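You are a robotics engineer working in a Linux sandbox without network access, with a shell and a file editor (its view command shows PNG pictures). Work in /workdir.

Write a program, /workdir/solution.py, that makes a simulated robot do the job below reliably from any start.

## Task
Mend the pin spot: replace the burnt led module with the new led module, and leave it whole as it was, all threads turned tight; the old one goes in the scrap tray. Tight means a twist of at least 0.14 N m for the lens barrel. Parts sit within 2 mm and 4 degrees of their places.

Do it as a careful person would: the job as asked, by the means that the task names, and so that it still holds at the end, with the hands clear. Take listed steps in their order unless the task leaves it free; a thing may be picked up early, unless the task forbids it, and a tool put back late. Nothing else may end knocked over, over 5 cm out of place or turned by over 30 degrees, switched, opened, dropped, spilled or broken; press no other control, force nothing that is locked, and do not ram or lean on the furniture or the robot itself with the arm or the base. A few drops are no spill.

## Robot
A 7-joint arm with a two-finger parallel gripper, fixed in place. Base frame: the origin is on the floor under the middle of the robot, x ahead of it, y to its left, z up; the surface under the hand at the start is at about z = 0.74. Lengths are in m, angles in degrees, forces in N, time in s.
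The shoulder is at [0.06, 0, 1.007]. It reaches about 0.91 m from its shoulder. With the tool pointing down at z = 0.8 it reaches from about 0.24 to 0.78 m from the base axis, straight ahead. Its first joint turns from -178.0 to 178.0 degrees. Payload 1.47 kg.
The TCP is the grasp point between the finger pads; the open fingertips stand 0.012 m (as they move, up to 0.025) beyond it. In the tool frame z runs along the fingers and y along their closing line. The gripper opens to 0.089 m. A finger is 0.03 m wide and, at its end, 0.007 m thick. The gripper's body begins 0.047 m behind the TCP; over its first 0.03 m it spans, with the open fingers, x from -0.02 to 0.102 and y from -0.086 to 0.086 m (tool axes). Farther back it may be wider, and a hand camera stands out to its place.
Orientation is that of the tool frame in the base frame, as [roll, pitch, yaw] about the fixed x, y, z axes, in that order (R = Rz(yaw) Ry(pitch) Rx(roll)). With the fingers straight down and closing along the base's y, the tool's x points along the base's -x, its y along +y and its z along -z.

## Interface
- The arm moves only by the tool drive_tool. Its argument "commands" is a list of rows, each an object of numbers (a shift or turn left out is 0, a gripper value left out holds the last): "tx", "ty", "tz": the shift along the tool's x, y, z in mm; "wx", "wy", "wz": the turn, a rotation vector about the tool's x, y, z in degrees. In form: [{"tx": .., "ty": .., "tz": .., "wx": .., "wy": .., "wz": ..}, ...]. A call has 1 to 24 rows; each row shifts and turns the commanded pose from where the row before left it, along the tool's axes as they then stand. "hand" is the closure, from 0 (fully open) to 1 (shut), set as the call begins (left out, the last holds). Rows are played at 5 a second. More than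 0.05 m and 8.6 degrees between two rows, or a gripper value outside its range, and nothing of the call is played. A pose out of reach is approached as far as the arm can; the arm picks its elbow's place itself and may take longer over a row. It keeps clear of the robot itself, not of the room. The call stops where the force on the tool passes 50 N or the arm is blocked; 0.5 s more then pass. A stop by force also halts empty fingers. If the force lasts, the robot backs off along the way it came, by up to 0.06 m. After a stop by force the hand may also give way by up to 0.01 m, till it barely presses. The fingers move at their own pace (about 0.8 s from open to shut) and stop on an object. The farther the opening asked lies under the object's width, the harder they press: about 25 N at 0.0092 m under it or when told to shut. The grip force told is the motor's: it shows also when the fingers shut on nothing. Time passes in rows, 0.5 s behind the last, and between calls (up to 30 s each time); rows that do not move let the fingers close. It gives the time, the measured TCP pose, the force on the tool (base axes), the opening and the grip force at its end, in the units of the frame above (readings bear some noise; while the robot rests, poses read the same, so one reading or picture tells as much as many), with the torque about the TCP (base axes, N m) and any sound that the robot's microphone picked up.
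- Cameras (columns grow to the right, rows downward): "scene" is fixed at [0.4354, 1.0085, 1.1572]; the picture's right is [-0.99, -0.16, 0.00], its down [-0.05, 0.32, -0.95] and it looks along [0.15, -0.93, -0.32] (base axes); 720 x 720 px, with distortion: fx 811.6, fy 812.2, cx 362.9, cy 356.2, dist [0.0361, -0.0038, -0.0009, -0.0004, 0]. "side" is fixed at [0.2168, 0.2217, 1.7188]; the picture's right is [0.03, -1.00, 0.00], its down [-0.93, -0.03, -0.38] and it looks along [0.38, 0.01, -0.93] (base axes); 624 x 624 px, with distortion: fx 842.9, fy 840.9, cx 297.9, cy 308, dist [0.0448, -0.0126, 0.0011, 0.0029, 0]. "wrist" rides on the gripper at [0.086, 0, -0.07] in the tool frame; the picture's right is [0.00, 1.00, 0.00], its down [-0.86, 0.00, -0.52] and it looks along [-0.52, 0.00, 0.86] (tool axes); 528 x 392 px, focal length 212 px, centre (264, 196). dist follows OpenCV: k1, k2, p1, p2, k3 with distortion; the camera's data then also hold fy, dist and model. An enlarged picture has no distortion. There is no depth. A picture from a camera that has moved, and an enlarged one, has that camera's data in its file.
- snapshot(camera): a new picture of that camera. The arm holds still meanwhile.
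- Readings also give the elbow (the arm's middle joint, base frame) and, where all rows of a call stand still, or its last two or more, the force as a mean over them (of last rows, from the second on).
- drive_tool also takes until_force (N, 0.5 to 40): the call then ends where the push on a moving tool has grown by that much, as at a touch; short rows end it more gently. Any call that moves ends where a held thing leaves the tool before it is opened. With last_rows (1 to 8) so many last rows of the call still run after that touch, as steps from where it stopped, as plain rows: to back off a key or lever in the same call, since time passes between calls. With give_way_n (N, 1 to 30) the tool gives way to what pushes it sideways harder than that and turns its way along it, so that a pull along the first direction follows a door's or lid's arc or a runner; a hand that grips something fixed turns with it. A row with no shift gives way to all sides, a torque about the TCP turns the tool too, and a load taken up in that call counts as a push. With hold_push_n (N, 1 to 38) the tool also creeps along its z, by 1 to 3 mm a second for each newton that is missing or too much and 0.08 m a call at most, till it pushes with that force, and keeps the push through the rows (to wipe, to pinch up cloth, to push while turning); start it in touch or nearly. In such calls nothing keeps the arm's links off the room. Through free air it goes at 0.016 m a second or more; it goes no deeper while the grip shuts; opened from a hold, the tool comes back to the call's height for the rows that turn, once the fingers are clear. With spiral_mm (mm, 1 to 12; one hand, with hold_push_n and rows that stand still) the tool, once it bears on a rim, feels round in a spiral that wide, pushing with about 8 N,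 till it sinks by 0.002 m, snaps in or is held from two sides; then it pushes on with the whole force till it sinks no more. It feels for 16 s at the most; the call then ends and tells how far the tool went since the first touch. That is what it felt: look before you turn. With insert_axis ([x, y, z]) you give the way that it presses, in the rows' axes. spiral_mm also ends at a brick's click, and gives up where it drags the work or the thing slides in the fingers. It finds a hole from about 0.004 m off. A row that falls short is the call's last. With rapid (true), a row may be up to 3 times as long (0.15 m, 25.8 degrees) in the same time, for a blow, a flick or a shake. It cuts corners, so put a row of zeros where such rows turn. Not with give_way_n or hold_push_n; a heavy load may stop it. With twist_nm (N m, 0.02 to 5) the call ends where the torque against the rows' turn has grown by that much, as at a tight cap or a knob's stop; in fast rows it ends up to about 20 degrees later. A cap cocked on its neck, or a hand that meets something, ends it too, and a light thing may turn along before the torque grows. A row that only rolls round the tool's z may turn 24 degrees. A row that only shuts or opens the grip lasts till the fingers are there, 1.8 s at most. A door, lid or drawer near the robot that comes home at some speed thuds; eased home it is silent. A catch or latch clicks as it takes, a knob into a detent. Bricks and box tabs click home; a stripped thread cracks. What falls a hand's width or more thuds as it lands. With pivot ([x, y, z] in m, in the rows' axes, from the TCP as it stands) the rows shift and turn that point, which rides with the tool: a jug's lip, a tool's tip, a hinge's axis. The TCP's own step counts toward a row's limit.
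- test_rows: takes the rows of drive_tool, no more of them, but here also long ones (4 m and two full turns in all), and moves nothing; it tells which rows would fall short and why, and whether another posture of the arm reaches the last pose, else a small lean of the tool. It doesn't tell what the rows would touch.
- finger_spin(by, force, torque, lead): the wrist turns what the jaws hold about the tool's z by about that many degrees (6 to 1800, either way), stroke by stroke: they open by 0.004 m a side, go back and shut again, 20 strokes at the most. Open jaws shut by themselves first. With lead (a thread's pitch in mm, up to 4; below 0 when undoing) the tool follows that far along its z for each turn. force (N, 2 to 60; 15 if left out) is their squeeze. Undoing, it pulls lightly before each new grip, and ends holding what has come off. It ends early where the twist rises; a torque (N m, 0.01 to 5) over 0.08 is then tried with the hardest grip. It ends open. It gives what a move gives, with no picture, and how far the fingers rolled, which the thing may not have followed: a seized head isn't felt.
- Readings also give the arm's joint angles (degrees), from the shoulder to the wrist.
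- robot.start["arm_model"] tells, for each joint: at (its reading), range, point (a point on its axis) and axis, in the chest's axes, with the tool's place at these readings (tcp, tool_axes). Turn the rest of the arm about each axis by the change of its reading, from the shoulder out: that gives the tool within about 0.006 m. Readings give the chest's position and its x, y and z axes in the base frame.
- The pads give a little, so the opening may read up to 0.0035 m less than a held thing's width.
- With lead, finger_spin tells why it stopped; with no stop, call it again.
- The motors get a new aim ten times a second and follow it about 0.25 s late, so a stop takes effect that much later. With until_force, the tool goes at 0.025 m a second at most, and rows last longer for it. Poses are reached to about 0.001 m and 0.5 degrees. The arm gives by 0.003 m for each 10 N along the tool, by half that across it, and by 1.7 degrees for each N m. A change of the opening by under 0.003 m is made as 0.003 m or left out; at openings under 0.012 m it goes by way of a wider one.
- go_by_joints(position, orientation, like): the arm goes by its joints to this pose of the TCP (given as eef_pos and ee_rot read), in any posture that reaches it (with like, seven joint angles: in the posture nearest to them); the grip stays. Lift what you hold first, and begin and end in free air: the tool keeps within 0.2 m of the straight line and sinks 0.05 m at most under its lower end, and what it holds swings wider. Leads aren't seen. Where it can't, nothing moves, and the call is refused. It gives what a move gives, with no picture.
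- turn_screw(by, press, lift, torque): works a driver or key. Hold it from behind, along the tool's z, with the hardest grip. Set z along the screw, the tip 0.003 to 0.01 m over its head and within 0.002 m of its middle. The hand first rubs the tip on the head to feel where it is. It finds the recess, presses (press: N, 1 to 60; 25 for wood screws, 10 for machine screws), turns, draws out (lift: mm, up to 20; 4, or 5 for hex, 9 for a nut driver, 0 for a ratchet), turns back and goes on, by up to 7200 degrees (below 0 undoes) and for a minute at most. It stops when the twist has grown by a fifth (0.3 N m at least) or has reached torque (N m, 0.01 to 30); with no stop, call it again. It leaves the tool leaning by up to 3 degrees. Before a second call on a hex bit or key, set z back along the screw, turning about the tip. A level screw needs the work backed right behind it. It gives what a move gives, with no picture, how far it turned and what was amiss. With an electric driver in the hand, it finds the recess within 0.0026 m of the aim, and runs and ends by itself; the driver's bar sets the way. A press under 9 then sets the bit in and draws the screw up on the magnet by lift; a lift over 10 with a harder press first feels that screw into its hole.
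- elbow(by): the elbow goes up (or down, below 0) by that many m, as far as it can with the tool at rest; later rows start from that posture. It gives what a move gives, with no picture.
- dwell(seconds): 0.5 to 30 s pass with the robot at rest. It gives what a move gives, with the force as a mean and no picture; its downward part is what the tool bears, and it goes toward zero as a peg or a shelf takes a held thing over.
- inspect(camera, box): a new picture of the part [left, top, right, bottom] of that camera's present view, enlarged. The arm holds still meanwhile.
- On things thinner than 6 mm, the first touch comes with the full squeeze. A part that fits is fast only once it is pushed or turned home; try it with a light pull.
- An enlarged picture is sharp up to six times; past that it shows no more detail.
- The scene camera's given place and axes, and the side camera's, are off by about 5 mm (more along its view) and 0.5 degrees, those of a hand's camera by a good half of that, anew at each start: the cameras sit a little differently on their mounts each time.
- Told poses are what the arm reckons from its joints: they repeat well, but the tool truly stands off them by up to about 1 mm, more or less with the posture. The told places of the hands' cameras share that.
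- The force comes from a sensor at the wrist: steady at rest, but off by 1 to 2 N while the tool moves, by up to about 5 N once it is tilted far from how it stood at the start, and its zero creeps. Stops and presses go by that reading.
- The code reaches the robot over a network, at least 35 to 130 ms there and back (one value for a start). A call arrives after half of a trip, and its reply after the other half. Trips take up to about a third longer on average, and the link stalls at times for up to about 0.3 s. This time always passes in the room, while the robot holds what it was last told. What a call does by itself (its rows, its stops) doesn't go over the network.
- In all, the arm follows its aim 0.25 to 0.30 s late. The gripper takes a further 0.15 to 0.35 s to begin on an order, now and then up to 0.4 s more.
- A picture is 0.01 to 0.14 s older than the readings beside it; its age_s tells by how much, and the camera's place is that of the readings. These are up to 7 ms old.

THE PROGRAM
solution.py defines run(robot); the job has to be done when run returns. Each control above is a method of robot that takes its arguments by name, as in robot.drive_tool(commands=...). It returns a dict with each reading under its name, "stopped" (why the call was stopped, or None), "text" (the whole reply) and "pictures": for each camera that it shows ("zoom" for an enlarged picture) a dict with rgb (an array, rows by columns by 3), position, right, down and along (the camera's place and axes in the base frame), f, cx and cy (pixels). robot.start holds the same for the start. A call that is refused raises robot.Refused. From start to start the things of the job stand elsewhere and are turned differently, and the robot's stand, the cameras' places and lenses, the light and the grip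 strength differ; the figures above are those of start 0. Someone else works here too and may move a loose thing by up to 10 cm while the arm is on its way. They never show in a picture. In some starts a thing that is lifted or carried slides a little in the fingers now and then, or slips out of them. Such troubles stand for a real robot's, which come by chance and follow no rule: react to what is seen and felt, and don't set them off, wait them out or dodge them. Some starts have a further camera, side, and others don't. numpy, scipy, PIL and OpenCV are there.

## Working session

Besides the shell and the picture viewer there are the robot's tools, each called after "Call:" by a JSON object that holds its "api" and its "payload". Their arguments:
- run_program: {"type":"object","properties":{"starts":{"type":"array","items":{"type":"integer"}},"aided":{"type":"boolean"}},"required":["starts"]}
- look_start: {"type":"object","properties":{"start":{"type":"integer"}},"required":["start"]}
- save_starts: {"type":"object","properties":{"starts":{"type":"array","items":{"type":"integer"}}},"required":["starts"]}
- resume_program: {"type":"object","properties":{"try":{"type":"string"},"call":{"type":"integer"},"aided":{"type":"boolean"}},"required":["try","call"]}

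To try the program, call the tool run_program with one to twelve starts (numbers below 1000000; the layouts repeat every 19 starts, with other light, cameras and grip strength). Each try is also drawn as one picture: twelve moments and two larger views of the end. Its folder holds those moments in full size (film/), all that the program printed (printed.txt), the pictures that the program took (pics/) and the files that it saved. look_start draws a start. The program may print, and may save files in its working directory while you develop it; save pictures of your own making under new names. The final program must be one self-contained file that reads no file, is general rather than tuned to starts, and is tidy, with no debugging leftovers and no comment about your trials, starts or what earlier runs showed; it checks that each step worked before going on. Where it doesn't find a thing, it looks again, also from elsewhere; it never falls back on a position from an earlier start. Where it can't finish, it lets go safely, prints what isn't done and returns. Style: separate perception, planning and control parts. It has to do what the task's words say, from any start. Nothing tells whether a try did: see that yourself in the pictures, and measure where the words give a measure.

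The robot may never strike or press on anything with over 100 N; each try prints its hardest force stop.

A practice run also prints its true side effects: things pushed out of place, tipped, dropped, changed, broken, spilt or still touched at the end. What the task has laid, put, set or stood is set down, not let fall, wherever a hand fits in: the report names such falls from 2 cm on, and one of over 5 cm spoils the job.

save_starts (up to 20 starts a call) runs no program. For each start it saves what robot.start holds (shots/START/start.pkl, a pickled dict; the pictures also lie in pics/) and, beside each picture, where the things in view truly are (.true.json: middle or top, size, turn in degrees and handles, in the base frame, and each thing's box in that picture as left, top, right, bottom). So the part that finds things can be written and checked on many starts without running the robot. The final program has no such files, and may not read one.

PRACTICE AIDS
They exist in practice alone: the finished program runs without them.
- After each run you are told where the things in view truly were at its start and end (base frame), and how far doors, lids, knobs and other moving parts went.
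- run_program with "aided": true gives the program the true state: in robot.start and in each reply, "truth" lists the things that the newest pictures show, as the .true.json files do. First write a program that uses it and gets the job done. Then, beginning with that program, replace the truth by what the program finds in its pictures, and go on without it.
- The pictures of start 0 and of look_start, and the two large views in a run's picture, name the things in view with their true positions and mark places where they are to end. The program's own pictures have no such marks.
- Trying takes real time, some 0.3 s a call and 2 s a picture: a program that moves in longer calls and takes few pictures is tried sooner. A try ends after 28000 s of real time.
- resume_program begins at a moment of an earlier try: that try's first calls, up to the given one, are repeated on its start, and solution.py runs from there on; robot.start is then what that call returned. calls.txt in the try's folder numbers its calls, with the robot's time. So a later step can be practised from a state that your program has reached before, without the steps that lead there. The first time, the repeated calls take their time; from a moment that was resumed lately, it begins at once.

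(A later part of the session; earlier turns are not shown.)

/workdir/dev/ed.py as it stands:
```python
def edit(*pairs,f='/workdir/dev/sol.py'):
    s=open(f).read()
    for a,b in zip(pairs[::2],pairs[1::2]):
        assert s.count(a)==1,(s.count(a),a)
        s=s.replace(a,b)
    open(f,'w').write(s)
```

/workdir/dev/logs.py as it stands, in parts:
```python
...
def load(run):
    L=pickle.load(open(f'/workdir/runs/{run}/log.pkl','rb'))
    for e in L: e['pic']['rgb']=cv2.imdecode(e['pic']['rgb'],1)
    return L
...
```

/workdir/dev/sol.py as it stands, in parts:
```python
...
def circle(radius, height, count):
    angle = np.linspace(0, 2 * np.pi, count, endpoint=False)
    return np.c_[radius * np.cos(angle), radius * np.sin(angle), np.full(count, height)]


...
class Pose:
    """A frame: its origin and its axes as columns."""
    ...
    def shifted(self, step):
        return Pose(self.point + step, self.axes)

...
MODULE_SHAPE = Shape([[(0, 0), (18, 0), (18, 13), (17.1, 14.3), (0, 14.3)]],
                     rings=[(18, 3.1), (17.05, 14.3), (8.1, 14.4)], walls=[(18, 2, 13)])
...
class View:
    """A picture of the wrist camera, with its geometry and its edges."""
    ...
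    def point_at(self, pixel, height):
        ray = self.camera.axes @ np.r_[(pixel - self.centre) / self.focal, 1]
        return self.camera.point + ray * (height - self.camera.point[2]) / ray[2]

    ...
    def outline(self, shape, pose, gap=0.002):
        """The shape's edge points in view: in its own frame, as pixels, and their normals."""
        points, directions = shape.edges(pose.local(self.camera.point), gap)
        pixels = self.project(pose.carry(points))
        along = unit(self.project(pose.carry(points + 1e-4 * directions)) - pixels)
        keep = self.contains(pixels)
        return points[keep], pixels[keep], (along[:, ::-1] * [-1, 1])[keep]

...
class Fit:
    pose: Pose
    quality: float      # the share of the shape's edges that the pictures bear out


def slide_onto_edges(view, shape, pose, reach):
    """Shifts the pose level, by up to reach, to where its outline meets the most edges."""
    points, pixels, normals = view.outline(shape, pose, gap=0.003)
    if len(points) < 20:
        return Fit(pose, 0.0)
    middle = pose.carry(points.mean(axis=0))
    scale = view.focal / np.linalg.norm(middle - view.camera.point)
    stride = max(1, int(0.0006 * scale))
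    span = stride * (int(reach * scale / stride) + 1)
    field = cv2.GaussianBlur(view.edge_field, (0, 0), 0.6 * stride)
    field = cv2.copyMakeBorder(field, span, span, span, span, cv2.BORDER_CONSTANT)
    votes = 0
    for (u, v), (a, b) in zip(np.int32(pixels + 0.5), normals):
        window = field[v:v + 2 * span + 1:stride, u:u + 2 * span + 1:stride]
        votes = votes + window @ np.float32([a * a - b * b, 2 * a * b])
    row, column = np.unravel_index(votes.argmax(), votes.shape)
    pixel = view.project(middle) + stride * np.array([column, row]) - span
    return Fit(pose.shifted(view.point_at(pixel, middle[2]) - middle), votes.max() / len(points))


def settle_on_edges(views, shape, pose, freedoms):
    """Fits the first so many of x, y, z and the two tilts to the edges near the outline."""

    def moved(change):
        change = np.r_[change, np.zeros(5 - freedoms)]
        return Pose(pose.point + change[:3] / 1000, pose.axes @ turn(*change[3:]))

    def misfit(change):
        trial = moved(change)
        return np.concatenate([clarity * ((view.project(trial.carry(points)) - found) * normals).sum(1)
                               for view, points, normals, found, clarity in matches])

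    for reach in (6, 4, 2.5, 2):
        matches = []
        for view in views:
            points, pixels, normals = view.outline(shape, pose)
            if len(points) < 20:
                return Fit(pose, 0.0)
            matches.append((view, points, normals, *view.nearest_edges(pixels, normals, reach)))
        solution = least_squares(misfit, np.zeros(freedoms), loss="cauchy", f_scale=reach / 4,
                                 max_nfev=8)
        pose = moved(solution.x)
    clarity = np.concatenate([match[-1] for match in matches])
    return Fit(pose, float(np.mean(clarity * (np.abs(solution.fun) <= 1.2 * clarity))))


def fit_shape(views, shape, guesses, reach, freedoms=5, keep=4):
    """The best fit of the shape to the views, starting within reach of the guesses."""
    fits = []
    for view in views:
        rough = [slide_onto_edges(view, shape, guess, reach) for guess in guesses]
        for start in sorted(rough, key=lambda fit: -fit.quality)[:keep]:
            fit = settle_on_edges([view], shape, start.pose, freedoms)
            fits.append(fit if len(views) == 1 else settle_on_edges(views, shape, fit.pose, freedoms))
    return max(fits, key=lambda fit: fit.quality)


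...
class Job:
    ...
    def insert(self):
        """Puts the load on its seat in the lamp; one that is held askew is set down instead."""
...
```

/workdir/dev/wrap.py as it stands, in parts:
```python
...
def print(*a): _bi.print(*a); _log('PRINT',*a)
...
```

```bash
cd /workdir; sed -n 960,1363p dev/sol.py
```

```text
        middle = part.middle(guess)
        size = max(0.07, 1.3 * np.hypot(2 * part.radius, part.height)) + 2 * reach
        view = self.look_at(middle, 0.045 + part.height / 2, size, HOME_YAW)
        flipped = guess @ Pose(part.height * UP, turn(y=180))
        guesses = [guess.raised(height) for height in (0, -0.004, 0.004)] + [flipped]
        pose = find_part([view], part, guesses, reach)
        return pose if pose and pose.axis @ guess.axis > 0.97 else None

    def examine(self, part, point):
        """The part's pose if it lies near the point, any way up, or None."""
        views = [self.look_at(point + 0.02 * UP, 0.1, 0.15, heading(point) + spin) for spin in (150, 30)]
        guesses = [part.resting(point, axes) for axes in all_attitudes()]
        return find_part(views, part, guesses, 0.04, keep=10)

    def locate(self, part):
        """Finds the part: where it should be, or else wherever it may have got to."""
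        scene = self.scene
        known = scene.parts.get(part)
        pose = self.check(part, known, 0.012) if known and known.tilt < 20 else None
        if pose is None:
            scene.parts.pop(part, None)
            pose = self.search(part, known)
        scene.note(part, pose)
        self.last_seen[part] = part.middle(pose)
        return pose

    def search(self, part, known):
        scene = self.scene
        if known:
            scene.parts[part] = known
            pose = self.examine(part, part.middle(known) * [1, 1, 0]
                                + UP * known.carry(part.shape.hull)[:, 2].min())
            del scene.parts[part]
            if pose:
                return pose
            self.survey()
        for thorough in (False, True):
            if thorough:
                self.survey(thorough)
            for point in self.hiding_places(part, thorough):
                pose = None if part in self.last_seen else self.check(part, Pose(point), 0.015)
                pose = pose or self.examine(part, point)
                if pose and all(np.linalg.norm(other.middle(place) - part.middle(pose)) > 0.008
                                for other, place in scene.parts.items()):
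                    return pose
        raise Failure(f"the {part.name} is nowhere to be seen")

    def hiding_places(self, part, thorough):
        scene = self.scene
        places = [point for point in scene.strays() if 0.2 < apart(point, SHOULDER) < 0.82][:6 if thorough else 2]
        if part in self.last_seen:
            below = self.last_seen[part] * [1, 1, 0] + scene.table * UP
            if apart(below, scene.lamp.point) < 0.07:
                places.insert(0, scene.seat(part).point)
            places.append(below)
        if thorough:
            places += [scene.tray.point, *scene.lamp.carry(circle(0.065, 0, 6))]
        return places

    def look_at_load(self):
        """Measures how the part sits in the fingers."""
        part, arm = self.load, self.arm
        guess = arm.pose @ self.held
        view = arm.close_up(part.middle(guess), max(0.085, 1.45 * np.hypot(2 * part.radius, part.height)))
        guesses = [arm.pose @ Pose(slide * UP, turn(y=angle)) @ self.held
                   for angle in (0, -4, 4, -9, 9, -16, 16) for slide in (0, 0.006)]
        fit = fit_shape([view], part.shape, guesses, 0.008)
        if not arm.holds(part):
            raise Slipped(f"the {part.name} slipped out of the fingers")
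        if fit.quality < 0.4:
            return False
        self.held = arm.pose.inverse() @ fit.pose
        return True

    # ---- handling one part

    def pick(self, part, pose):
        arm = self.arm
        tool, opening = Planner(self.scene, without=part).grasp(part, pose, HOME_YAW)
        self.travel(tool, opening, margin=0.006)
        arm.drive([tool], step=0.005, until_force=5)
        if arm.pose.point[2] - tool.point[2] > 0.0025:
            raise Setback(f"the fingers met something on their way to the {part.name}")
        arm.grip(part)
        self.load, self.held = part, arm.pose.inverse() @ pose
        del self.scene.parts[part]
        if arm.feel(0.012, force=6, step=0.003) and (arm.feel(0.008, force=6) or arm.force[2] < -6):
            self.release()
            raise Setback(f"the {part.name} is stuck")

    def release(self):
        """Opens the fingers, notes where the part stays and draws the hand up."""
        part, arm = self.load, self.arm
        pose = arm.pose @ self.held
        arm.set_fingers(2 * part.radius + 0.011)
        self.load = None
        self.scene.parts[part] = pose
        self.last_seen[part] = part.middle(pose)
        top = pose.carry(part.shape.hull)[:, 2].max()
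        tips = arm.pose.carry(hand_points(arm.opening))[:, 2].min()
        arm.glide([arm.aim.raised(max(0, top - tips) + 0.01)], step=0.015)

    def approach(self, tool, point, size):
        """Stops short of the tool pose, where the camera sees the point past the load."""
        back = -0.055 * unit(tool.axes[:, 0] * [1, 1, 0])
        over = max(0.0, point[2] + 0.015 - (tool @ self.held).carry(self.load.shape.hull)[:, 2].min())
        goal = tool.shifted(back).raised(over)
        self.travel(goal if reachable(goal) else tool.raised(over + 0.06), margin=0.012)
        return self.arm.close_up(point, size)

    def set_down(self, point, tool, ground_mask):
        """Sets the load down on the point, once that is seen to be the ground expected there."""
        part, arm = self.load, self.arm
        if tool.tilt > 170:
            view = self.approach(tool, point, 0.09)
            ground = point + np.vstack([circle(radius, 0, 16) for radius in (0.008, 0.016, 0.024)])
            if view.read(ground_mask(view), ground).mean() < 0.75:
                raise Setback(f"the place for the {part.name} is not as it was")
        self.travel(tool, margin=0.01)
        wished = tool @ self.held
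        if self.look_at_load():
            level = Rotation.align_vectors([wished.axis], [(tool @ self.held).axis])[0].as_matrix()
            levelled = part.resting(point, level @ tool.axes @ self.held.axes) @ self.held.inverse()
            if np.isfinite(Planner(self.scene).cost(levelled, 2 * part.radius + 0.011, 0)):
                tool = levelled
                self.travel(tool, margin=0.008)
        arm.feel(tool.point[2] - arm.aim.point[2] - 0.008, force=3)
        if arm.pose.point[2] - tool.point[2] > 0.01:
            raise Setback(f"the {part.name} met something on its way down")
        self.release()

    def park(self):
        """Sets the load down on a bare spot, as nearly upright as the grasp allows."""
        scene = self.scene
        point, tool = Planner(scene).free_spot(self.load, self.held, self.arm.pose.point, HOME_YAW)
        self.set_down(point, tool, lambda view: view.table_mask(scene.table_colour))

    def scrap(self):
        """Sets the load down in the tray."""
        planner = Planner(self.scene)
        point = self.scene.tray.point + TRAY_FLOOR * UP
        options = [planner.placing(self.load, self.held, point, tilt, pitch, HOME_YAW)
                   for tilt, pitch in resting_pitches(self.held.axis) if tilt != 90]
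        cost, tool = min(options, key=lambda option: option[0], default=(np.inf, None))
        if np.isinf(cost):
            self.park()
        else:
            self.set_down(point, tool, View.tray_mask)

    def seating_pose(self):
        """The tool pose that puts the load on its seat, or None if it is held too crooked."""
        part = self.load
        tilt, pitch = (resting_pitches(self.held.axis) or [(90, 0)])[0]
        if tilt != 0 or abs(pitch) > 7:
            return None
        return Planner(self.scene).placing(part, self.held, self.scene.seat(part).point, 0, pitch, HOME_YAW)[1]

    def sight_lamp(self, tool):
        """Measures the lamp's place on the way to it; tells whether it looks as it should."""
        scene, part = self.scene, self.load
        shape = BODY_SHAPE
        for below in scene.stack():
            shape = shape.with_on_top(below.shape, below.seat)
        view = self.approach(tool, scene.seat(part).point + part.entry * UP, 0.095)
        fit = fit_shape([view], shape, [Pose(scene.lamp.point)], 0.015, freedoms=2)
        if fit.quality > 0.4:
            scene.move_lamp(fit.pose.point)
        return fit.quality > 0.4

    def insert(self):
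        """Puts the load on its seat in the lamp; one that is held askew is set down instead."""
        part, arm = self.load, self.arm
        tool = self.seating_pose()
        if tool is None:
            return self.park()
        if not self.sight_lamp(tool):
            self.survey()
            tool = self.seating_pose()
            if tool is None or not self.sight_lamp(tool):
                self.park()
                raise StackChanged
        self.travel(self.seating_pose().raised(part.entry), margin=0.008)
        tool = self.seating_pose() if self.look_at_load() else None
        if tool is None:
            return self.park()
        arm.glide([tool.raised(max(part.entry + 0.004, arm.aim.point[2] - tool.point[2]))])
        arm.glide([tool.raised(part.entry + 0.002)], step=0.004)

        def gap():
            return arm.pose.point[2] - tool.point[2]

        for _ in range(3):
            arm.feel(-gap() - 0.003, step=0.003 if gap() > 0.01 else 0.0015)
            before = gap()
            if before > 0.0012:
                arm.nudge()
            if gap() < 0.0015:
                return self.release()
            if gap() > max(0.0025, before - 0.001):
                arm.spiral()
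        if gap() < 0.0025:
            return self.release()
        arm.feel(part.entry + 0.01 - gap(), force=8)
        raise Setback(f"the {part.name} did not go into its seat")

    def recover(self, trouble):
        """Frees the hand after a setback and looks over the table again."""
        arm = self.arm
        print(f"Trying again: {trouble}.")
        if self.load and not arm.holds(self.load):
            self.last_seen[self.load] = self.load.middle(arm.pose @ self.held)
            self.load = None
            arm.drive([], pause=8)
        if not self.load:
            arm.set_fingers(min(FULL_OPENING, arm.opening + 0.03))
        arm.feel(0.03, force=8, step=0.005)
        self.survey()

    def persist(self, step, aim):
        """Repeats the step until it tells that it is done, recovering from setbacks."""
        trouble = None
        for _ in range(self.ATTEMPTS):
            try:
                if trouble:
                    self.recover(trouble)
                    trouble = None
                if step():
                    return
            except Setback as setback:
                trouble = setback
        raise Failure(f"could not {aim}" + (f" ({trouble})" if trouble else ""))

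    def bring(self, part, deliver, arrived):
        """Takes the part and delivers it, until a look shows that it has arrived."""

        def step():
            if not self.load:
                pose = self.locate(part)
                if arrived(part, pose):
                    return True
                self.pick(part, pose)
            deliver()
            return False

        self.survey()
        self.persist(step, f"move the {part.name}")

    def is_parked(self, part, pose):
        return pose.tilt < 5 and pose.point[2] < self.scene.table + 0.003

    def is_scrapped(self, part, pose):
        middle = part.middle(pose)
        view = self.arm.close_up(middle, 0.12)
        floor = middle * [1, 1, 0] + circle(part.radius + 0.006, self.scene.table + TRAY_FLOOR, 32)
        return middle[2] < self.scene.table + TRAY_HEIGHT and view.read(view.tray_mask(), floor).mean() > 0.5

    def is_seated(self, part, pose):
        seat = self.scene.seat(part).point
        return pose.tilt < 3 and apart(pose.point, seat) < 0.002 and pose.point[2] - seat[2] < 0.0017

    # ---- the thread

    def take_barrel(self, pose, yaw):
        """Lowers the open fingers round the barrel."""
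        tool = Pose(pose.carry(BARREL.grip * UP), tool_axes(yaw))
        self.travel(tool, 2 * BARREL.radius + 0.014, margin=0.006)
        if self.arm.drive([tool], step=0.005, until_force=5):
            raise Setback("the fingers met something on their way to the lens barrel")
        return tool

    def turn_barrel(self, tool, yaw, **options):
        """Grips the barrel and turns it to that yaw along its thread; tells whether it stopped."""
        self.arm.grip(BARREL)
        rise = THREAD_LEAD * (yaw - yaw_of(tool)) / 360
        return self.arm.drive([Pose(tool.point + rise * UP, tool_axes(yaw))], **options)

    def turn_back(self, tool, yaw):
        """Opens the fingers and turns them to that yaw, at the height they have reached."""
        tool = Pose(np.r_[tool.point[:2], self.arm.aim.point[2]], tool_axes(yaw))
        self.arm.drive([self.arm.aim, tool], sweep=20, pause=5, hand=self.arm.closure(2 * BARREL.radius + 0.012))
        return tool

    def leave_barrel(self):
        self.arm.set_fingers(2 * BARREL.radius + 0.014)
        self.arm.glide([self.arm.aim.raised(0.05)], step=0.02)

    def unscrew(self):
        """Turns the barrel until a light pull lifts it, and leaves it standing on its thread."""
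        arm = self.arm
        pose = self.locate(BARREL)
        low, high = Planner(self.scene, without=BARREL).stroke(pose.carry(BARREL.grip * UP))
        tool = self.take_barrel(pose, low)
        for stroke in range(int(6 * 360 / (high - low))):
            self.turn_barrel(tool, high, sweep=20)
            if arm.aim.point[2] - BARREL.grip > self.scene.seat(BARREL).point[2] - 0.001:
                rest, start = arm.aim, arm.pose.point[2]
                arm.drive([rest.raised(0.003)], step=0.0015, rest=1)
                free = arm.force[2] > -4 and arm.pose.point[2] - start > 0.0018
                arm.drive([rest])
                if free:
                    self.leave_barrel()
                    self.scene.parts[BARREL] = self.scene.seat(BARREL)
                    return True
            tool = self.turn_back(tool, low)
        raise Setback("the lens barrel does not come off its thread")

    def screw_tight(self):
        """Screws the barrel down, tightens it and looks whether it is home."""
        arm = self.arm
        pose = self.locate(BARREL)
        low, high = Planner(self.scene, without=BARREL).stroke(pose.carry(BARREL.grip * UP))
        tool = self.take_barrel(pose, high)
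        for _ in range(int(5 * 360 / (high - low))):
            snug = self.turn_barrel(tool, low, sweep=15, twist_nm=0.12)
            tool = self.turn_back(tool, high)
            if snug and self.tighten(tool):
                break
            tool = self.turn_back(tool, high) if snug else tool
        else:
            raise Setback("the lens barrel does not get tight")
        self.leave_barrel()
        self.scene.parts[BARREL] = Pose(self.scene.lamp.point).raised(TIGHT_SEAT)
        pose = self.locate(BARREL)
        if pose.point[2] - self.scene.table > TIGHT_SEAT + 0.0015 or pose.tilt > 3:
            raise Failure("the lens barrel is tight before it is home")
        return True

    def tighten(self, tool):
        """Turns on in small steps; tells whether the twist reached a safe margin over tight."""
        arm = self.arm
        arm.grip(BARREL)
        idle = arm.torque[2]
        for step in range(1, 16):
            arm.drive([Pose(tool.point, tool_axes(yaw_of(tool) - 3 * step))], rest=1)
            if arm.torque[2] - idle > 0.25:
                return True
        return False

    # ---- the whole

    def get_ready(self):
        self.arm.unfold(*self.OVERVIEWS[0])
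        self.survey()
        self.touch_table()
        self.calibrate()
        self.persist(lambda: self.locate(NEW), "find the new led module")

    def take_apart(self):
        self.persist(self.unscrew, "unscrew the lens barrel")
        for part in (BARREL, LENS, CUP):
            self.bring(part, self.park, self.is_parked)

    def put_together(self):
        order, done = (NEW, CUP, LENS, BARREL), 0
        for _ in range(3 * len(order)):
            try:
                self.bring(order[done], self.insert, self.is_seated)
                done += 1
            except StackChanged:
                done = max(0, done - 1)
            if done == len(order):
                return
        raise Failure("the parts do not stay in the lamp")

    def scrap_burnt_module(self):
        self.bring(BURNT, self.scrap, self.is_scrapped)

    def withdraw(self):
        """Sets down whatever is still held and takes the hand clear."""
        arm = self.arm
        try:
            if self.load and arm.holds(self.load):
                try:
                    self.park()
                except Setback:
                    arm.feel(self.scene.table - arm.aim.point[2], force=3)
            self.load = None
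            arm.set_fingers(min(FULL_OPENING, arm.opening + 0.015))
            arm.feel(0.04, force=8, step=0.005)
            point, spin = self.OVERVIEWS[0]
            self.travel(Pose(point, tool_axes(heading(point) + spin)), FULL_OPENING, margin=0.03)
        except (Setback, arm.robot.Refused) as trouble:
            print(f"The hand could not be taken clear: {trouble}.")

    def steps(self):
        return [("find the things", self.get_ready),
                ("take the pin spot apart", self.take_apart),
                ("put the burnt led module in the scrap tray", self.scrap_burnt_module),
                ("fit the new led module, the cup, the lens and the barrel", self.put_together),
                ("screw the lens barrel tight",
                 lambda: self.persist(self.screw_tight, "tighten the lens barrel"))]


def run(robot):
    job = Job(robot)
    steps = job.steps()
    try:
        while steps:
            steps[0][1]()
            steps.pop(0)
        print("The pin spot is mended and the burnt led module is in the scrap tray.")
    except (Failure, Setback, robot.Refused) as trouble:
        print(f"Stopped: {trouble}. Not done: {'; '.join(name for name, _ in steps)}.")
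    job.withdraw()
```

```bash
cd /workdir; grep -E "FIT|MAP|PRINT|TRUE" runs/011_start6/trace.txt | cut -c1-200 | tail -90
```

```text
      TRUE new led module [0.533, 0.09, 0.747] foot 0.74 yaw -78.0 tilt 0
      TRUE reflector cup [0.64, 0.25, 0.817] foot 0.804 yaw -90.0 tilt 0
      TRUE mounted lens [0.64, 0.25, 0.834] foot 0.824 yaw -90.0 tilt 0
      TRUE lens barrel [0.64, 0.25, 0.819] foot 0.791 yaw -90.0 tilt 0
      TRUE burnt led module [0.64, 0.25, 0.801] foot 0.794 yaw -90.0 tilt 0
      TRUE scrap tray [0.632, -0.018, 0.752] foot 0.74 yaw -92.0 tilt 0
      TRUE pin spot body [0.64, 0.25, 0.769] foot 0.74 yaw -90.0 tilt 0
      TRUE pin spot leaflet [0.883, 0.209, 0.873] foot 0.74 yaw -96.0 tilt 0
   MAP 0 lamp [0.645 0.25  0.74 ] tray [ 0.63 -0.02  0.74] parts ['burnt', 'reflector', 'mounted', 'lens'] strays [[0.533, 0.09], [1.079, 0.718], [0.672, -0.394], [0.268, -0.458], [1.036, 0.588]]
   FIT 0 calibrate<get_ready BARREL_SHAPE q 0.73 [0.6403 0.2512 0.7886] tilt 0.0 off [-4.7  1.2  5.6] rel [  4.1  -1.7 168.6]
   FIT 1 calibrate<get_ready BARREL_SHAPE q 0.85 [0.6392 0.2512 0.7886] tilt 0.0 off [-5.8  1.2  5.6] rel [  5.5   1.3 103.2]
   FIT 2 calibrate<get_ready BARREL_SHAPE q 0.82 [0.6402 0.2514 0.7888] tilt 0.0 off [-4.8  1.4  5.8] rel [  4.1  -2.7 103.5]
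   FIT 3 calibrate<get_ready BARREL_SHAPE q 0.79 [0.6411 0.2503 0.7888] tilt 0.0 off [-3.9  0.3  5.8] rel [ -1.3  -3.5 102.9]
   FIT 4 calibrate<get_ready BARREL_SHAPE q 0.86 [0.6405 0.2492 0.7886] tilt 0.0 off [-4.5 -0.8  5.6] rel [ -4.3   0.  103. ]
   FIT 5 check<search<locate MODULE_SHAPE q 0.97 [0.5328 0.0899 0.7559] tilt 177.8 off [ 0.   0.2 15.9] rel [ 0.2 -0.3 42.4]
   FIT 6 examine<search<locate MODULE_SHAPE q 0.97 [0.5328 0.0897 0.7555] tilt 179.4 off [ 0.   0.  15.5] rel [  0.1  -0.3 104.1]
   FIT 7 check<locate<unscrew BARREL_SHAPE q 0.82 [0.6394 0.2502 0.7909] tilt 0.2 off [-0.5  0.1 -0.1] rel [ -0.2  -0.2 100.9]
      TRUE lens barrel [0.64, 0.25, 0.82] foot 0.792 yaw 150.0 tilt 0
      TRUE lens barrel [0.64, 0.25, 0.821] foot 0.793 yaw -89.0 tilt 0
      TRUE lens barrel [0.64, 0.25, 0.822] foot 0.794 yaw 151.0 tilt 0
      TRUE lens barrel [0.64, 0.25, 0.823] foot 0.795 yaw -89.0 tilt 0
      TRUE lens barrel [0.64, 0.25, 0.824] foot 0.796 yaw 151.0 tilt 0
      TRUE lens barrel [0.64, 0.25, 0.825] foot 0.797 yaw -89.0 tilt 0
      TRUE lens barrel [0.64, 0.251, 0.828] foot 0.8 yaw -89.0 tilt 0
      TRUE lens barrel [0.64, 0.251, 0.825] foot 0.797 yaw -89.0 tilt 0
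   MAP 1 lamp [0.6399 0.2502 0.74  ] tray [ 0.63 -0.02  0.74] parts ['burnt', 'reflector', 'mounted', 'lens', 'new'] strays [[0.676, -0.397], [0.273, -0.462], [0.772, 0.009]]
   FIT 8 check<locate<take_apart BARREL_SHAPE q 0.90 [0.6403 0.2504 0.7967] tilt 0.1 off [ 0.4  0.2 -0.3] rel [ -0.2   0.4 100.8]
      TRUE lens barrel [0.64, 0.25, 0.825] foot 0.797 yaw -89.0 tilt 0
      TRUE lens barrel [0.64, 0.25, 0.837] foot 0.809 yaw -89.0 tilt 0
      TRUE lens barrel [0.526, 0.213, 0.782] foot 0.755 yaw -52.0 tilt 0
      TRUE lens barrel [0.49, 0.255, 0.778] foot 0.75 yaw -51.0 tilt 0
   FIT 9 look_at_load<set_down<park BARREL_SHAPE q 0.83 [0.4904 0.2544 0.7501] tilt 0.4 off [ 0.3 -0.1  0.4] rel [-0.3  0.  39.3]
      TRUE lens barrel [0.49, 0.255, 0.775] foot 0.747 yaw -51.0 tilt 0
      TRUE lens barrel [0.49, 0.255, 0.768] foot 0.74 yaw -51.0 tilt 0
   FIT 10 check<locate<take_apart BARREL_SHAPE q 0.91 [0.4899 0.2548 0.7398] tilt 0.2 off [-0.4 -0.  -0.3] rel [ -0.3   0.1 101.4]
   MAP 2 lamp [0.6399 0.2502 0.74  ] tray [ 0.63 -0.02  0.74] parts ['burnt', 'reflector', 'mounted', 'new', 'lens'] strays [[1.079, 0.722], [0.673, -0.4], [0.26, -0.46], [1.039, 0.588], [1.064, -0.05
   FIT 11 check<locate<take_apart LENS_SHAPE q 0.95 [0.6402 0.2501 0.8236] tilt 0.2 off [ 0.3 -0.1 -0.4] rel [-0.3 -0.3 66.4]
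      TRUE mounted lens [0.64, 0.251, 0.846] foot 0.836 yaw -90.0 tilt 0
      TRUE mounted lens [0.606, 0.353, 0.765] foot 0.754 yaw -86.0 tilt 0
      TRUE mounted lens [0.565, 0.39, 0.761] foot 0.751 yaw -85.0 tilt 0
   FIT 12 look_at_load<set_down<park LENS_SHAPE q 0.90 [0.5655 0.3898 0.7509] tilt 0.1 off [-0.   0.2  0.3] rel [ 0.3  0.  30.6]
      TRUE mounted lens [0.565, 0.39, 0.758] foot 0.748 yaw -85.0 tilt 0
      TRUE mounted lens [0.565, 0.39, 0.75] foot 0.74 yaw -85.0 tilt 0
   FIT 13 check<locate<take_apart LENS_SHAPE q 0.90 [0.5651 0.3904 0.74  ] tilt 0.1 off [-0.2  0.   0. ] rel [ 0.   0.  65.5]
   MAP 3 lamp [0.6399 0.2502 0.74  ] tray [ 0.63 -0.02  0.74] parts ['burnt', 'reflector', 'new', 'lens', 'mounted'] strays [[1.078, -0.099], [0.673, -0.396], [0.266, -0.46]]
   FIT 14 check<locate<take_apart CUP_SHAPE q 0.85 [0.6398 0.2502 0.804 ] tilt 0.4 off [-0.1  0.   0. ] rel [ 0.1  0.3 70.1]
      TRUE reflector cup [0.64, 0.25, 0.829] foot 0.816 yaw -90.0 tilt 0
      TRUE reflector cup [0.495, 0.109, 0.78] foot 0.767 yaw -93.0 tilt 1
      TRUE reflector cup [0.459, 0.15, 0.763] foot 0.75 yaw -93.0 tilt 0
   FIT 15 look_at_load<set_down<park CUP_SHAPE q 0.79 [0.4594 0.1502 0.7499] tilt 0.3 off [-0.1 -0.2  0.1] rel [-0.4 -0.  28.7]
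      TRUE reflector cup [0.46, 0.15, 0.761] foot 0.748 yaw -93.0 tilt 0
      TRUE reflector cup [0.46, 0.15, 0.753] foot 0.74 yaw -93.0 tilt 0
   FIT 16 check<locate<take_apart CUP_SHAPE q 0.91 [0.4601 0.15   0.7404] tilt 0.3 off [-0.2 -0.1 -0.2] rel [-0.2 -0.4 71.5]
   MAP 4 lamp [0.6399 0.2502 0.74  ] tray [ 0.63 -0.02  0.74] parts ['burnt', 'new', 'lens', 'mounted', 'reflector'] strays [[0.673, -0.398], [0.268, -0.46], [0.771, 0.01]]
   FIT 17 check<locate<scrap_burnt_module MODULE_SHAPE q 0.91 [0.6368 0.2532 0.8076] tilt 178.4 off [-3.1  3.  13.6] rel [ 5.5  0.1 45.5]
   FIT 18 examine<search<locate MODULE_SHAPE q 0.85 [0.6404 0.2513 0.7968] tilt 160.4 off [0.4 1.1 2.8] rel [  0.9  -0.8 118.1]
   MAP 5 lamp [0.6399 0.2502 0.74  ] tray [ 0.63 -0.02  0.74] parts ['new', 'lens', 'mounted', 'reflector'] strays [[0.675, -0.396], [0.272, -0.461], [0.771, 0.011]]
   FIT 19 check<search<locate MODULE_SHAPE q 0.12 [ 0.6822 -0.4063  0.751 ] tilt 1.9 off [  6.9 -10.7  11. ] rel [-30.9   5.5  47.8]
   FIT 20 examine<search<locate MODULE_SHAPE q 0.51 [ 0.6812 -0.4491  0.7623] tilt 126.3 off [  5.9 -53.5  22.3] rel [33.6 67.8 97.4]
   FIT 21 check<search<locate MODULE_SHAPE q 0.29 [ 0.2775 -0.4641  0.7597] tilt 175.3 off [ 5.1 -2.9 19.7] rel [-6.1 -1.  39.1]
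   FIT 22 examine<search<locate MODULE_SHAPE q 0.50 [ 0.2382 -0.4665  0.7612] tilt 109.6 off [-34.2  -5.3  21.2] rel [-3.3 34.5 97.9]
   MAP 6 lamp [0.6399 0.2502 0.74  ] tray [ 0.635 -0.02   0.74 ] parts ['new', 'lens', 'mounted', 'reflector'] strays [[0.678, 0.784]]
   FIT 23 check<search<locate MODULE_SHAPE q 0.10 [ 0.6411 -0.0371  0.7484] tilt 6.1 off [  6.1 -17.1   8.4] rel [-15.5  -8.6  50.1]
   FIT 24 examine<search<locate MODULE_SHAPE q 0.69 [ 0.6429 -0.0598  0.7679] tilt 58.8 off [  7.9 -39.8  27.9] rel [-12.2  37.7  92.1]
   FIT 25 check<search<locate MODULE_SHAPE q 0.25 [0.7051 0.2635 0.7375] tilt 151.1 off [ 0.2 13.4 -2.5] rel [ 3.1 13.4 62.6]
   FIT 26 examine<search<locate MODULE_SHAPE q 0.42 [0.7012 0.259  0.7905] tilt 112.0 off [-3.7  8.8 50.5] rel [ 3.8 -9.1 70.3]
   FIT 27 check<search<locate MODULE_SHAPE q 0.34 [0.6873 0.2976 0.7464] tilt 162.0 off [14.9 -8.8  6.4] rel [-5.7 16.  53. ]
   FIT 28 examine<search<locate MODULE_SHAPE q 0.43 [0.6583 0.2803 0.783 ] tilt 148.5 off [-14.1 -26.2  43. ] rel [-28.4   1.8  76.1]
   FIT 29 check<search<locate MODULE_SHAPE q 0.28 [0.5921 0.302  0.7525] tilt 170.2 off [-15.3  -4.4  12.5] rel [  5.7 -15.7  46.3]
   FIT 30 examine<search<locate MODULE_SHAPE q 0.53 [0.5953 0.2987 0.7516] tilt 110.4 off [-12.1  -7.8  11.6] rel [-13.6  -6.9 107.6]
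   FIT 31 check<search<locate MODULE_SHAPE q 0.27 [0.5862 0.2489 0.7583] tilt 169.4 off [11.3 -1.3 18.3] rel [-11.4  -0.9  41.2]
   FIT 32 examine<search<locate MODULE_SHAPE q 0.40 [0.6091 0.251  0.7698] tilt 177.2 off [34.2  0.8 29.8] rel [19.4 27.5 90.2]
   FIT 33 check<search<locate MODULE_SHAPE q 0.28 [0.5979 0.1987 0.7379] tilt 158.5 off [-9.5  4.9 -2.1] rel [  0.8 -10.6  61.2]
   FIT 34 examine<search<locate MODULE_SHAPE q 0.48 [0.594  0.2189 0.7464] tilt 154.6 off [-13.4  25.    6.4] rel [ 10.4 -26.1 113.8]
   FIT 35 check<search<locate MODULE_SHAPE q 0.18 [0.6591 0.2017 0.7326] tilt 4.8 off [-13.3   7.8  -7.4] rel [15.4 -3.2 66.2]
   FIT 36 examine<search<locate MODULE_SHAPE q 0.54 [0.6912 0.2185 0.7975] tilt 122.2 off [18.8 24.6 57.5] rel [31.  -2.8 62.8]
PRINT Stopped: the burnt led module is nowhere to be seen. Not done: put the burnt led module in the scrap tray; fit the new led module, the cup, the lens and the barrel; screw the lens barrel tight.
```

```bash
cd /workdir; cat dev/logs.py | head -40; cat > dev/L.py <<'EOF'
import pickle, sys, cv2, numpy as np
sys.path.insert(0,'/workdir/dev')
import sol
from sol import *
np.set_printoptions(suppress=True,precision=4,linewidth=220)
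class Log:
    def __init__(s,run):
        import glob
        d=glob.glob(f'/workdir/runs/{run}*')[0]
        s.d=pickle.load(open(d+'/log.pkl','rb')); s.fits=s.d['fits']; s._v={}
    def view(s,i):
        if i not in s._v:
            v=s.d['views'][i]; p=dict(v['pic']); p['rgb']=cv2.imdecode(p['rgb'],1)
            V=View(p,Pose(*v['tool']),Pose(*v['mount'])); V.raw=p['rgb']; V.truth=v['truth']; V.tag=v['tag']; s._v[i]=V
        return s._v[i]
    def fviews(s,k): return [s.view(i) for i in s.fits[k]['views']]
    def fpose(s,k): return Pose(*s.fits[k]['pose'])
    def guesses(s,k): return [Pose(*g) for g in s.fits[k]['guesses']]
def draw(view,shape=None,pose=None,col=(255,0,0),im=None,z=2):
    if im is None: im=cv2.resize(view.raw,None,fx=z,fy=z,interpolation=cv2.INTER_CUBIC)
    if shape is not None:
        _,px,_=view.outline(shape,pose)
        for u,v in px: cv2.circle(im,(int((u+.5)*z),int((v+.5)*z)),1,col,-1)
    return im
def mont(ims,out,cols=3,cell=(528,392),labels=None):
    rows=(len(ims)+cols-1)//cols; M=np.zeros((rows*cell[1],cols*cell[0],3),np.uint8)
    for i,im in enumerate(ims):
        k=min(cell[0]/im.shape[1],cell[1]/im.shape[0]); t=cv2.resize(im,None,fx=k,fy=k,interpolation=cv2.INTER_AREA)[:cell[1],:cell[0]].copy()
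        if labels: cv2.putText(t,str(labels[i]),(4,16),0,0.5,(255,255,0),1)
        M[i//cols*cell[1]:i//cols*cell[1]+t.shape[0],i%cols*cell[0]:i%cols*cell[0]+t.shape[1]]=t
    cv2.imwrite(out,M[...,::-1])
EOF
cat > /tmp/a.py <<'EOF'
import sys; sys.path.insert(0,'/workdir/dev')
from L import *
l=Log('011_start6')
ims=[]
for k in (5,17):
    v=l.fviews(k)[0]; ims+= [draw(v),draw(v,MODULE_SHAPE,l.fpose(k))]
ims+=[draw(v) for v in l.fviews(18)]
mont(ims,'/workdir/v/a.png',2,(700,520))
EOF
python /tmp/a.py
```

```text
import pickle,cv2,numpy as np
def load(run):
    L=pickle.load(open(f'/workdir/runs/{run}/log.pkl','rb'))
    for e in L: e['pic']['rgb']=cv2.imdecode(e['pic']['rgb'],1)
    return L
def mont(ims,out,cols,cell,labels=None):
    o=[]
    for i,im in enumerate(ims):
        s=cell/im.shape[1]; im=cv2.resize(np.ascontiguousarray(im[:,:,::-1]),None,fx=s,fy=s,interpolation=cv2.INTER_AREA)
        if labels: cv2.putText(im,str(labels[i]),(3,12),0,0.42,(0,255,255),1)
        o.append(im)
    H=max(i.shape[0] for i in o); o=[cv2.copyMakeBorder(i,0,H-i.shape[0],0,cell-i.shape[1],0) for i in o]
    while len(o)%cols: o.append(o[0]*0)
    cv2.imwrite(out,np.vstack([np.hstack(o[i:i+cols]) for i in range(0,len(o),cols)]))
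```

View /workdir/v/a.png

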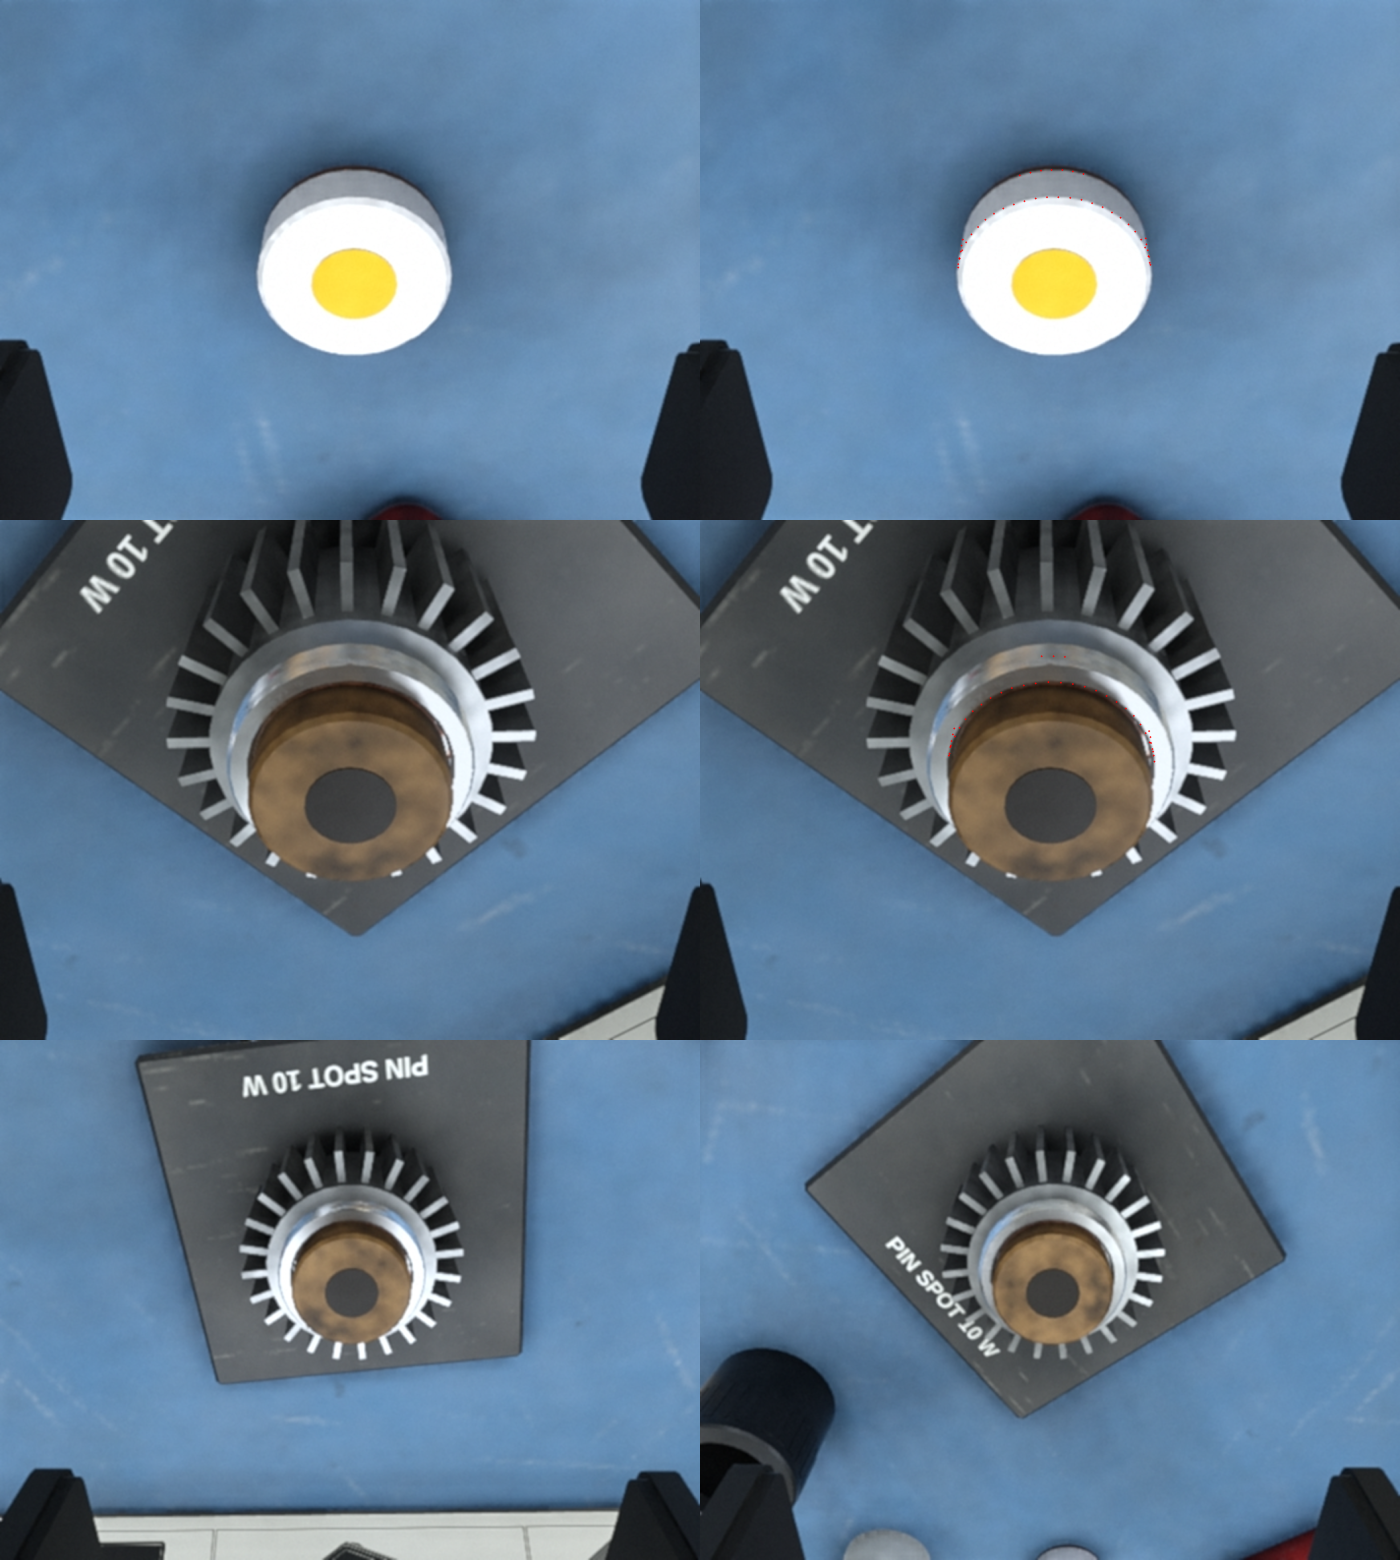

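```bash
cd /workdir/dev; cat > /tmp/e.py <<'EOF'
import sys; sys.path.insert(0,'/workdir/dev')
from ed import edit
edit('''    quality: float      # the share of the shape's edges that the pictures bear out
''','''    quality: float = 0.0    # the share of the shape's edge points that the pictures bear out
    count: int = 0          # the number of those points in view

    def evidence(self, chance):
        """How many more edge points are borne out than would be by chance."""
        return (self.quality - chance) * self.count
''',
'''    if len(points) < 20:
        return Fit(pose, 0.0)
    middle = pose''','''    if len(points) < 20:
        return Fit(pose)
    middle = pose''',
'''    return Fit(pose.shifted(view.point_at(pixel, middle[2]) - middle), votes.max() / len(points))''',
'''    step = view.point_at(pixel, middle[2]) - middle
    return Fit(pose.shifted(step), votes.max() / len(points), len(points))''',
'''                return Fit(pose, 0.0)''','''                return Fit(pose)''',
'''<= 1.2 * clarity))))''','''<= 1.2 * clarity))), len(clarity))''',
'''key=lambda fit: -fit.quality)[:keep]''','''key=lambda fit: -fit.evidence(0.2))[:keep]''',
'''max(fits, key=lambda fit: fit.quality)''','''max(fits, key=lambda fit: fit.evidence(0.45))''')
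EOF
python /tmp/e.py; cat > /tmp/a.py <<'EOF'
import sys; sys.path.insert(0,'/workdir/dev')
from L import *
l=Log('011_start6')
for k in range(5,37):
    f=l.fits[k]; r=fit_shape(l.fviews(k),getattr(sol,f['shape']),l.guesses(k),f['reach'],f['freedoms'],f['keep'])
    print(k,f['shape'],'%.2f %d'%(r.quality,r.count),r.pose.point,'%.1f'%r.pose.tilt)
EOF
python /tmp/a.py
```

```text
5 MODULE_SHAPE 0.80 114 [0.5327 0.09   0.7404] 0.2
6 MODULE_SHAPE 0.60 228 [0.533  0.0892 0.7406] 7.3
7 BARREL_SHAPE 0.82 214 [0.6394 0.2502 0.7909] 0.2
8 BARREL_SHAPE 0.90 213 [0.6403 0.2504 0.7967] 0.1
9 BARREL_SHAPE 0.83 214 [0.4904 0.2544 0.7501] 0.4
10 BARREL_SHAPE 0.91 214 [0.4899 0.2548 0.7398] 0.2
11 LENS_SHAPE 0.95 158 [0.6402 0.2501 0.8236] 0.2
12 LENS_SHAPE 0.90 158 [0.5655 0.3898 0.7509] 0.1
13 LENS_SHAPE 0.90 158 [0.5651 0.3904 0.74  ] 0.1
14 CUP_SHAPE 0.85 186 [0.6398 0.2502 0.804 ] 0.4
15 CUP_SHAPE 0.79 186 [0.4594 0.1502 0.7499] 0.3
16 CUP_SHAPE 0.91 186 [0.4601 0.15   0.7404] 0.3
17 MODULE_SHAPE 0.75 115 [0.6383 0.2506 0.7956] 2.2
18 MODULE_SHAPE 0.56 228 [0.6393 0.2496 0.7936] 1.9
19 MODULE_SHAPE 0.11 49 [ 0.6785 -0.4012  0.7651] 178.4
20 MODULE_SHAPE 0.51 178 [ 0.6812 -0.4491  0.7623] 126.3
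21 MODULE_SHAPE 0.29 39 [ 0.2775 -0.4641  0.7597] 175.3
22 MODULE_SHAPE 0.50 174 [ 0.2382 -0.4665  0.7612] 109.6
23 MODULE_SHAPE 0.07 49 [ 0.6309 -0.0192  0.7513] 169.1
24 MODULE_SHAPE 0.69 233 [ 0.6429 -0.0598  0.7679] 58.8
25 MODULE_SHAPE 0.25 58 [0.7051 0.2635 0.7375] 151.1
26 MODULE_SHAPE 0.42 170 [0.7012 0.259  0.7905] 112.0
27 MODULE_SHAPE 0.34 54 [0.6873 0.2976 0.7464] 162.0
28 MODULE_SHAPE 0.52 178 [0.6589 0.2989 0.752 ] 108.8
29 MODULE_SHAPE 0.28 36 [0.5921 0.302  0.7525] 170.2
30 MODULE_SHAPE 0.53 177 [0.5953 0.2987 0.7516] 110.4
31 MODULE_SHAPE 0.27 52 [0.5862 0.2489 0.7583] 169.4
32 MODULE_SHAPE 0.55 172 [0.5859 0.2458 0.7642] 115.5
33 MODULE_SHAPE 0.28 54 [0.5979 0.1987 0.7379] 158.5
34 MODULE_SHAPE 0.48 87 [0.594  0.2189 0.7464] 154.6
35 MODULE_SHAPE 0.16 53 [0.6783 0.198  0.7459] 167.7
36 MODULE_SHAPE 0.54 163 [0.6912 0.2185 0.7975] 122.2
```

```bash
cd /workdir/dev; cat > /tmp/a.py <<'EOF'
import sys; sys.path.insert(0,'/workdir/dev')
from L import *
l=Log('011_start6')
ims=[]
for k in (6,24,36):
    f=l.fits[k]; r=fit_shape(l.fviews(k),getattr(sol,f['shape']),l.guesses(k),f['reach'],f['freedoms'],f['keep'])
    ims+= [draw(v,MODULE_SHAPE,r.pose,(0,255,0),z=3) for v in l.fviews(k)]
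mont(ims,'/workdir/v/a.png',2,(800,594))
EOF
python /tmp/a.py; cat shapefit.py | head -60
```

```text
import sys,time; sys.path.insert(0,'/workdir/dev')
from logs import *; from fit0 import *
from scipy.sparse import lil_matrix
S['lens barrel']=Shape([(22.5,0),(27,0),(27,54),(26,55.5),(19,55.5),(19,49),(22.5,49)],[(27,0),(26,55.5),(19,55.5)],[(27,0,54)])
S['mounted lens']=Shape([(0,0),(18.5,0),(18.5,7),(22,7),(22,16),(16.5,16),(10,18.5),(0,20)],[(22,7),(22,16),(16.5,16)],[(22,7,16)])
S['new led module']=S['burnt led module']=Shape([(0,0),(18,0),(18,13),(17.3,14),(0,14)],[(18,2),(17.3,14),(8,14)],[(18,2,13)])
runs=['009_start1','009_start6','009_start9','010_start2','010_start3','010_start7','010_start13','010_start16']
Z={'lens barrel':.791,'mounted lens':.824,'reflector cup':.804,'new led module':.794,'burnt led module':.794}
items=[];places=[]
for ri,r in enumerate(runs):
    cal=None
    for e in load(r):
        k=e['tag'].split(' ')[0]
        if k not in('cal','look','put'): continue
        name=e['tag'].split(' ',1)[1] if ' ' in e['tag'] else 'lens barrel'
        t=[t for t in e['truth'] if t['name']==name][0]
        z=t['foot_top_z'][0]
        if z>.78: z=Z[name]
        elif z<.742: z=.74
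        else: z=.744
        v=View(e['pic'],np.zeros(6)); foot=np.array(t['centre'][:2]+[z])
        f,sc=shift(v,S[name],foot,np.eye(3),0.015); f,R,q,M=refine([v],S[name],f,np.eye(3),(1,1,1,0,0))
        if k!='cal' or cal is None: places.append(foot.copy()); pi=len(places)-1
        if k=='cal':
            if cal is None: cal=pi
            pi=cal
        items.append(dict(run=ri,name=name,v=v,pi=pi,M=M[0],k=k,truth=foot))
names=['lens barrel','mounted lens','reflector cup','new led module']
ni=lambda n:names.index(n) if n in names else 3
nr=len(runs);npl=len(places)
def unpack(x): return x[:32].reshape(4,4,2),x[32:32+6*nr].reshape(nr,6),x[32+6*nr:].reshape(npl,2)
def pts(it,d):
    v,P,n,q,w,I=it['M']; J=np.where(I>=100,3,I); dd=d[ni(it['name'])][J]/1000
    rad=unit(P*[1,1,0]); return P+rad*dd[:,:1]+UP*dd[:,1:]*(J<3)[:,None]
PR=np.full((4,4,2),.3); PR[2,1,1]=100
def res(x):
    d,m,pl=unpack(x); o=[]
    for it in items:
        v,P,n,q,w,I=it['M']; v.remount(np.r_[m[it['run'],:3]/1000,np.radians(m[it['run'],3:])])
        f=places[it['pi']]+np.r_[pl[it['pi']]/1000,0]
        o.append(w*((v.project(f+pts(it,d))-q)*n).sum(1))
    o+= [(d*PR).ravel(),(m/[3,3,3,.3,.3,.3]).ravel(),pl.ravel()*1.0]
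    return np.concatenate(o)
x=np.zeros(32+6*nr+2*npl)
for rep in range(4):
    N=len(res(x)); sp=lil_matrix((N,len(x)),dtype=int); a=0
    for it in items:
        b=a+len(it['M'][1]); j=ni(it['name']); sp[a:b,8*j:8*j+8]=1; sp[a:b,32+6*it['run']:38+6*it['run']]=1; c=32+6*nr+2*it['pi']; sp[a:b,c:c+2]=1; a=b
    for i in range(len(x)): sp[a+i,i]=1
    from scipy.optimize._numdiff import approx_derivative
    import scipy.sparse as ss
    for k in range(8):
        r=res(x); J=approx_derivative(res,x,sparsity=sp,abs_step=1e-4,method='2-point'); w=1/(1+(r/[1.5,.7,.5,.5][rep])**2); w[a:]=1
        A=(J.T@ss.diags(w)@J).toarray(); x=x-np.linalg.solve(A,J.T@(w*r))
    res(x)
    d,m,pl=unpack(x)
    for it in items:
        v,P,n,q,w,I=it['M']; uv=v.project(places[it['pi']]+np.r_[pl[it['pi']]/1000,0]+pts(it,d)); q,w=match(v,uv,n,2.5); it['M']=(v,P,n,q,w,I)
for j,n in enumerate(names): print(n,np.round(S[n].rings*1000+d[j,:3],2).tolist(),np.round(S[n].walls[0,0]*1000+d[j,3,0],2))
print(np.round(m,2)); print(pl.std(0)); r=res(x); print(np.percentile(np.abs(r),[50,75,90]))
```

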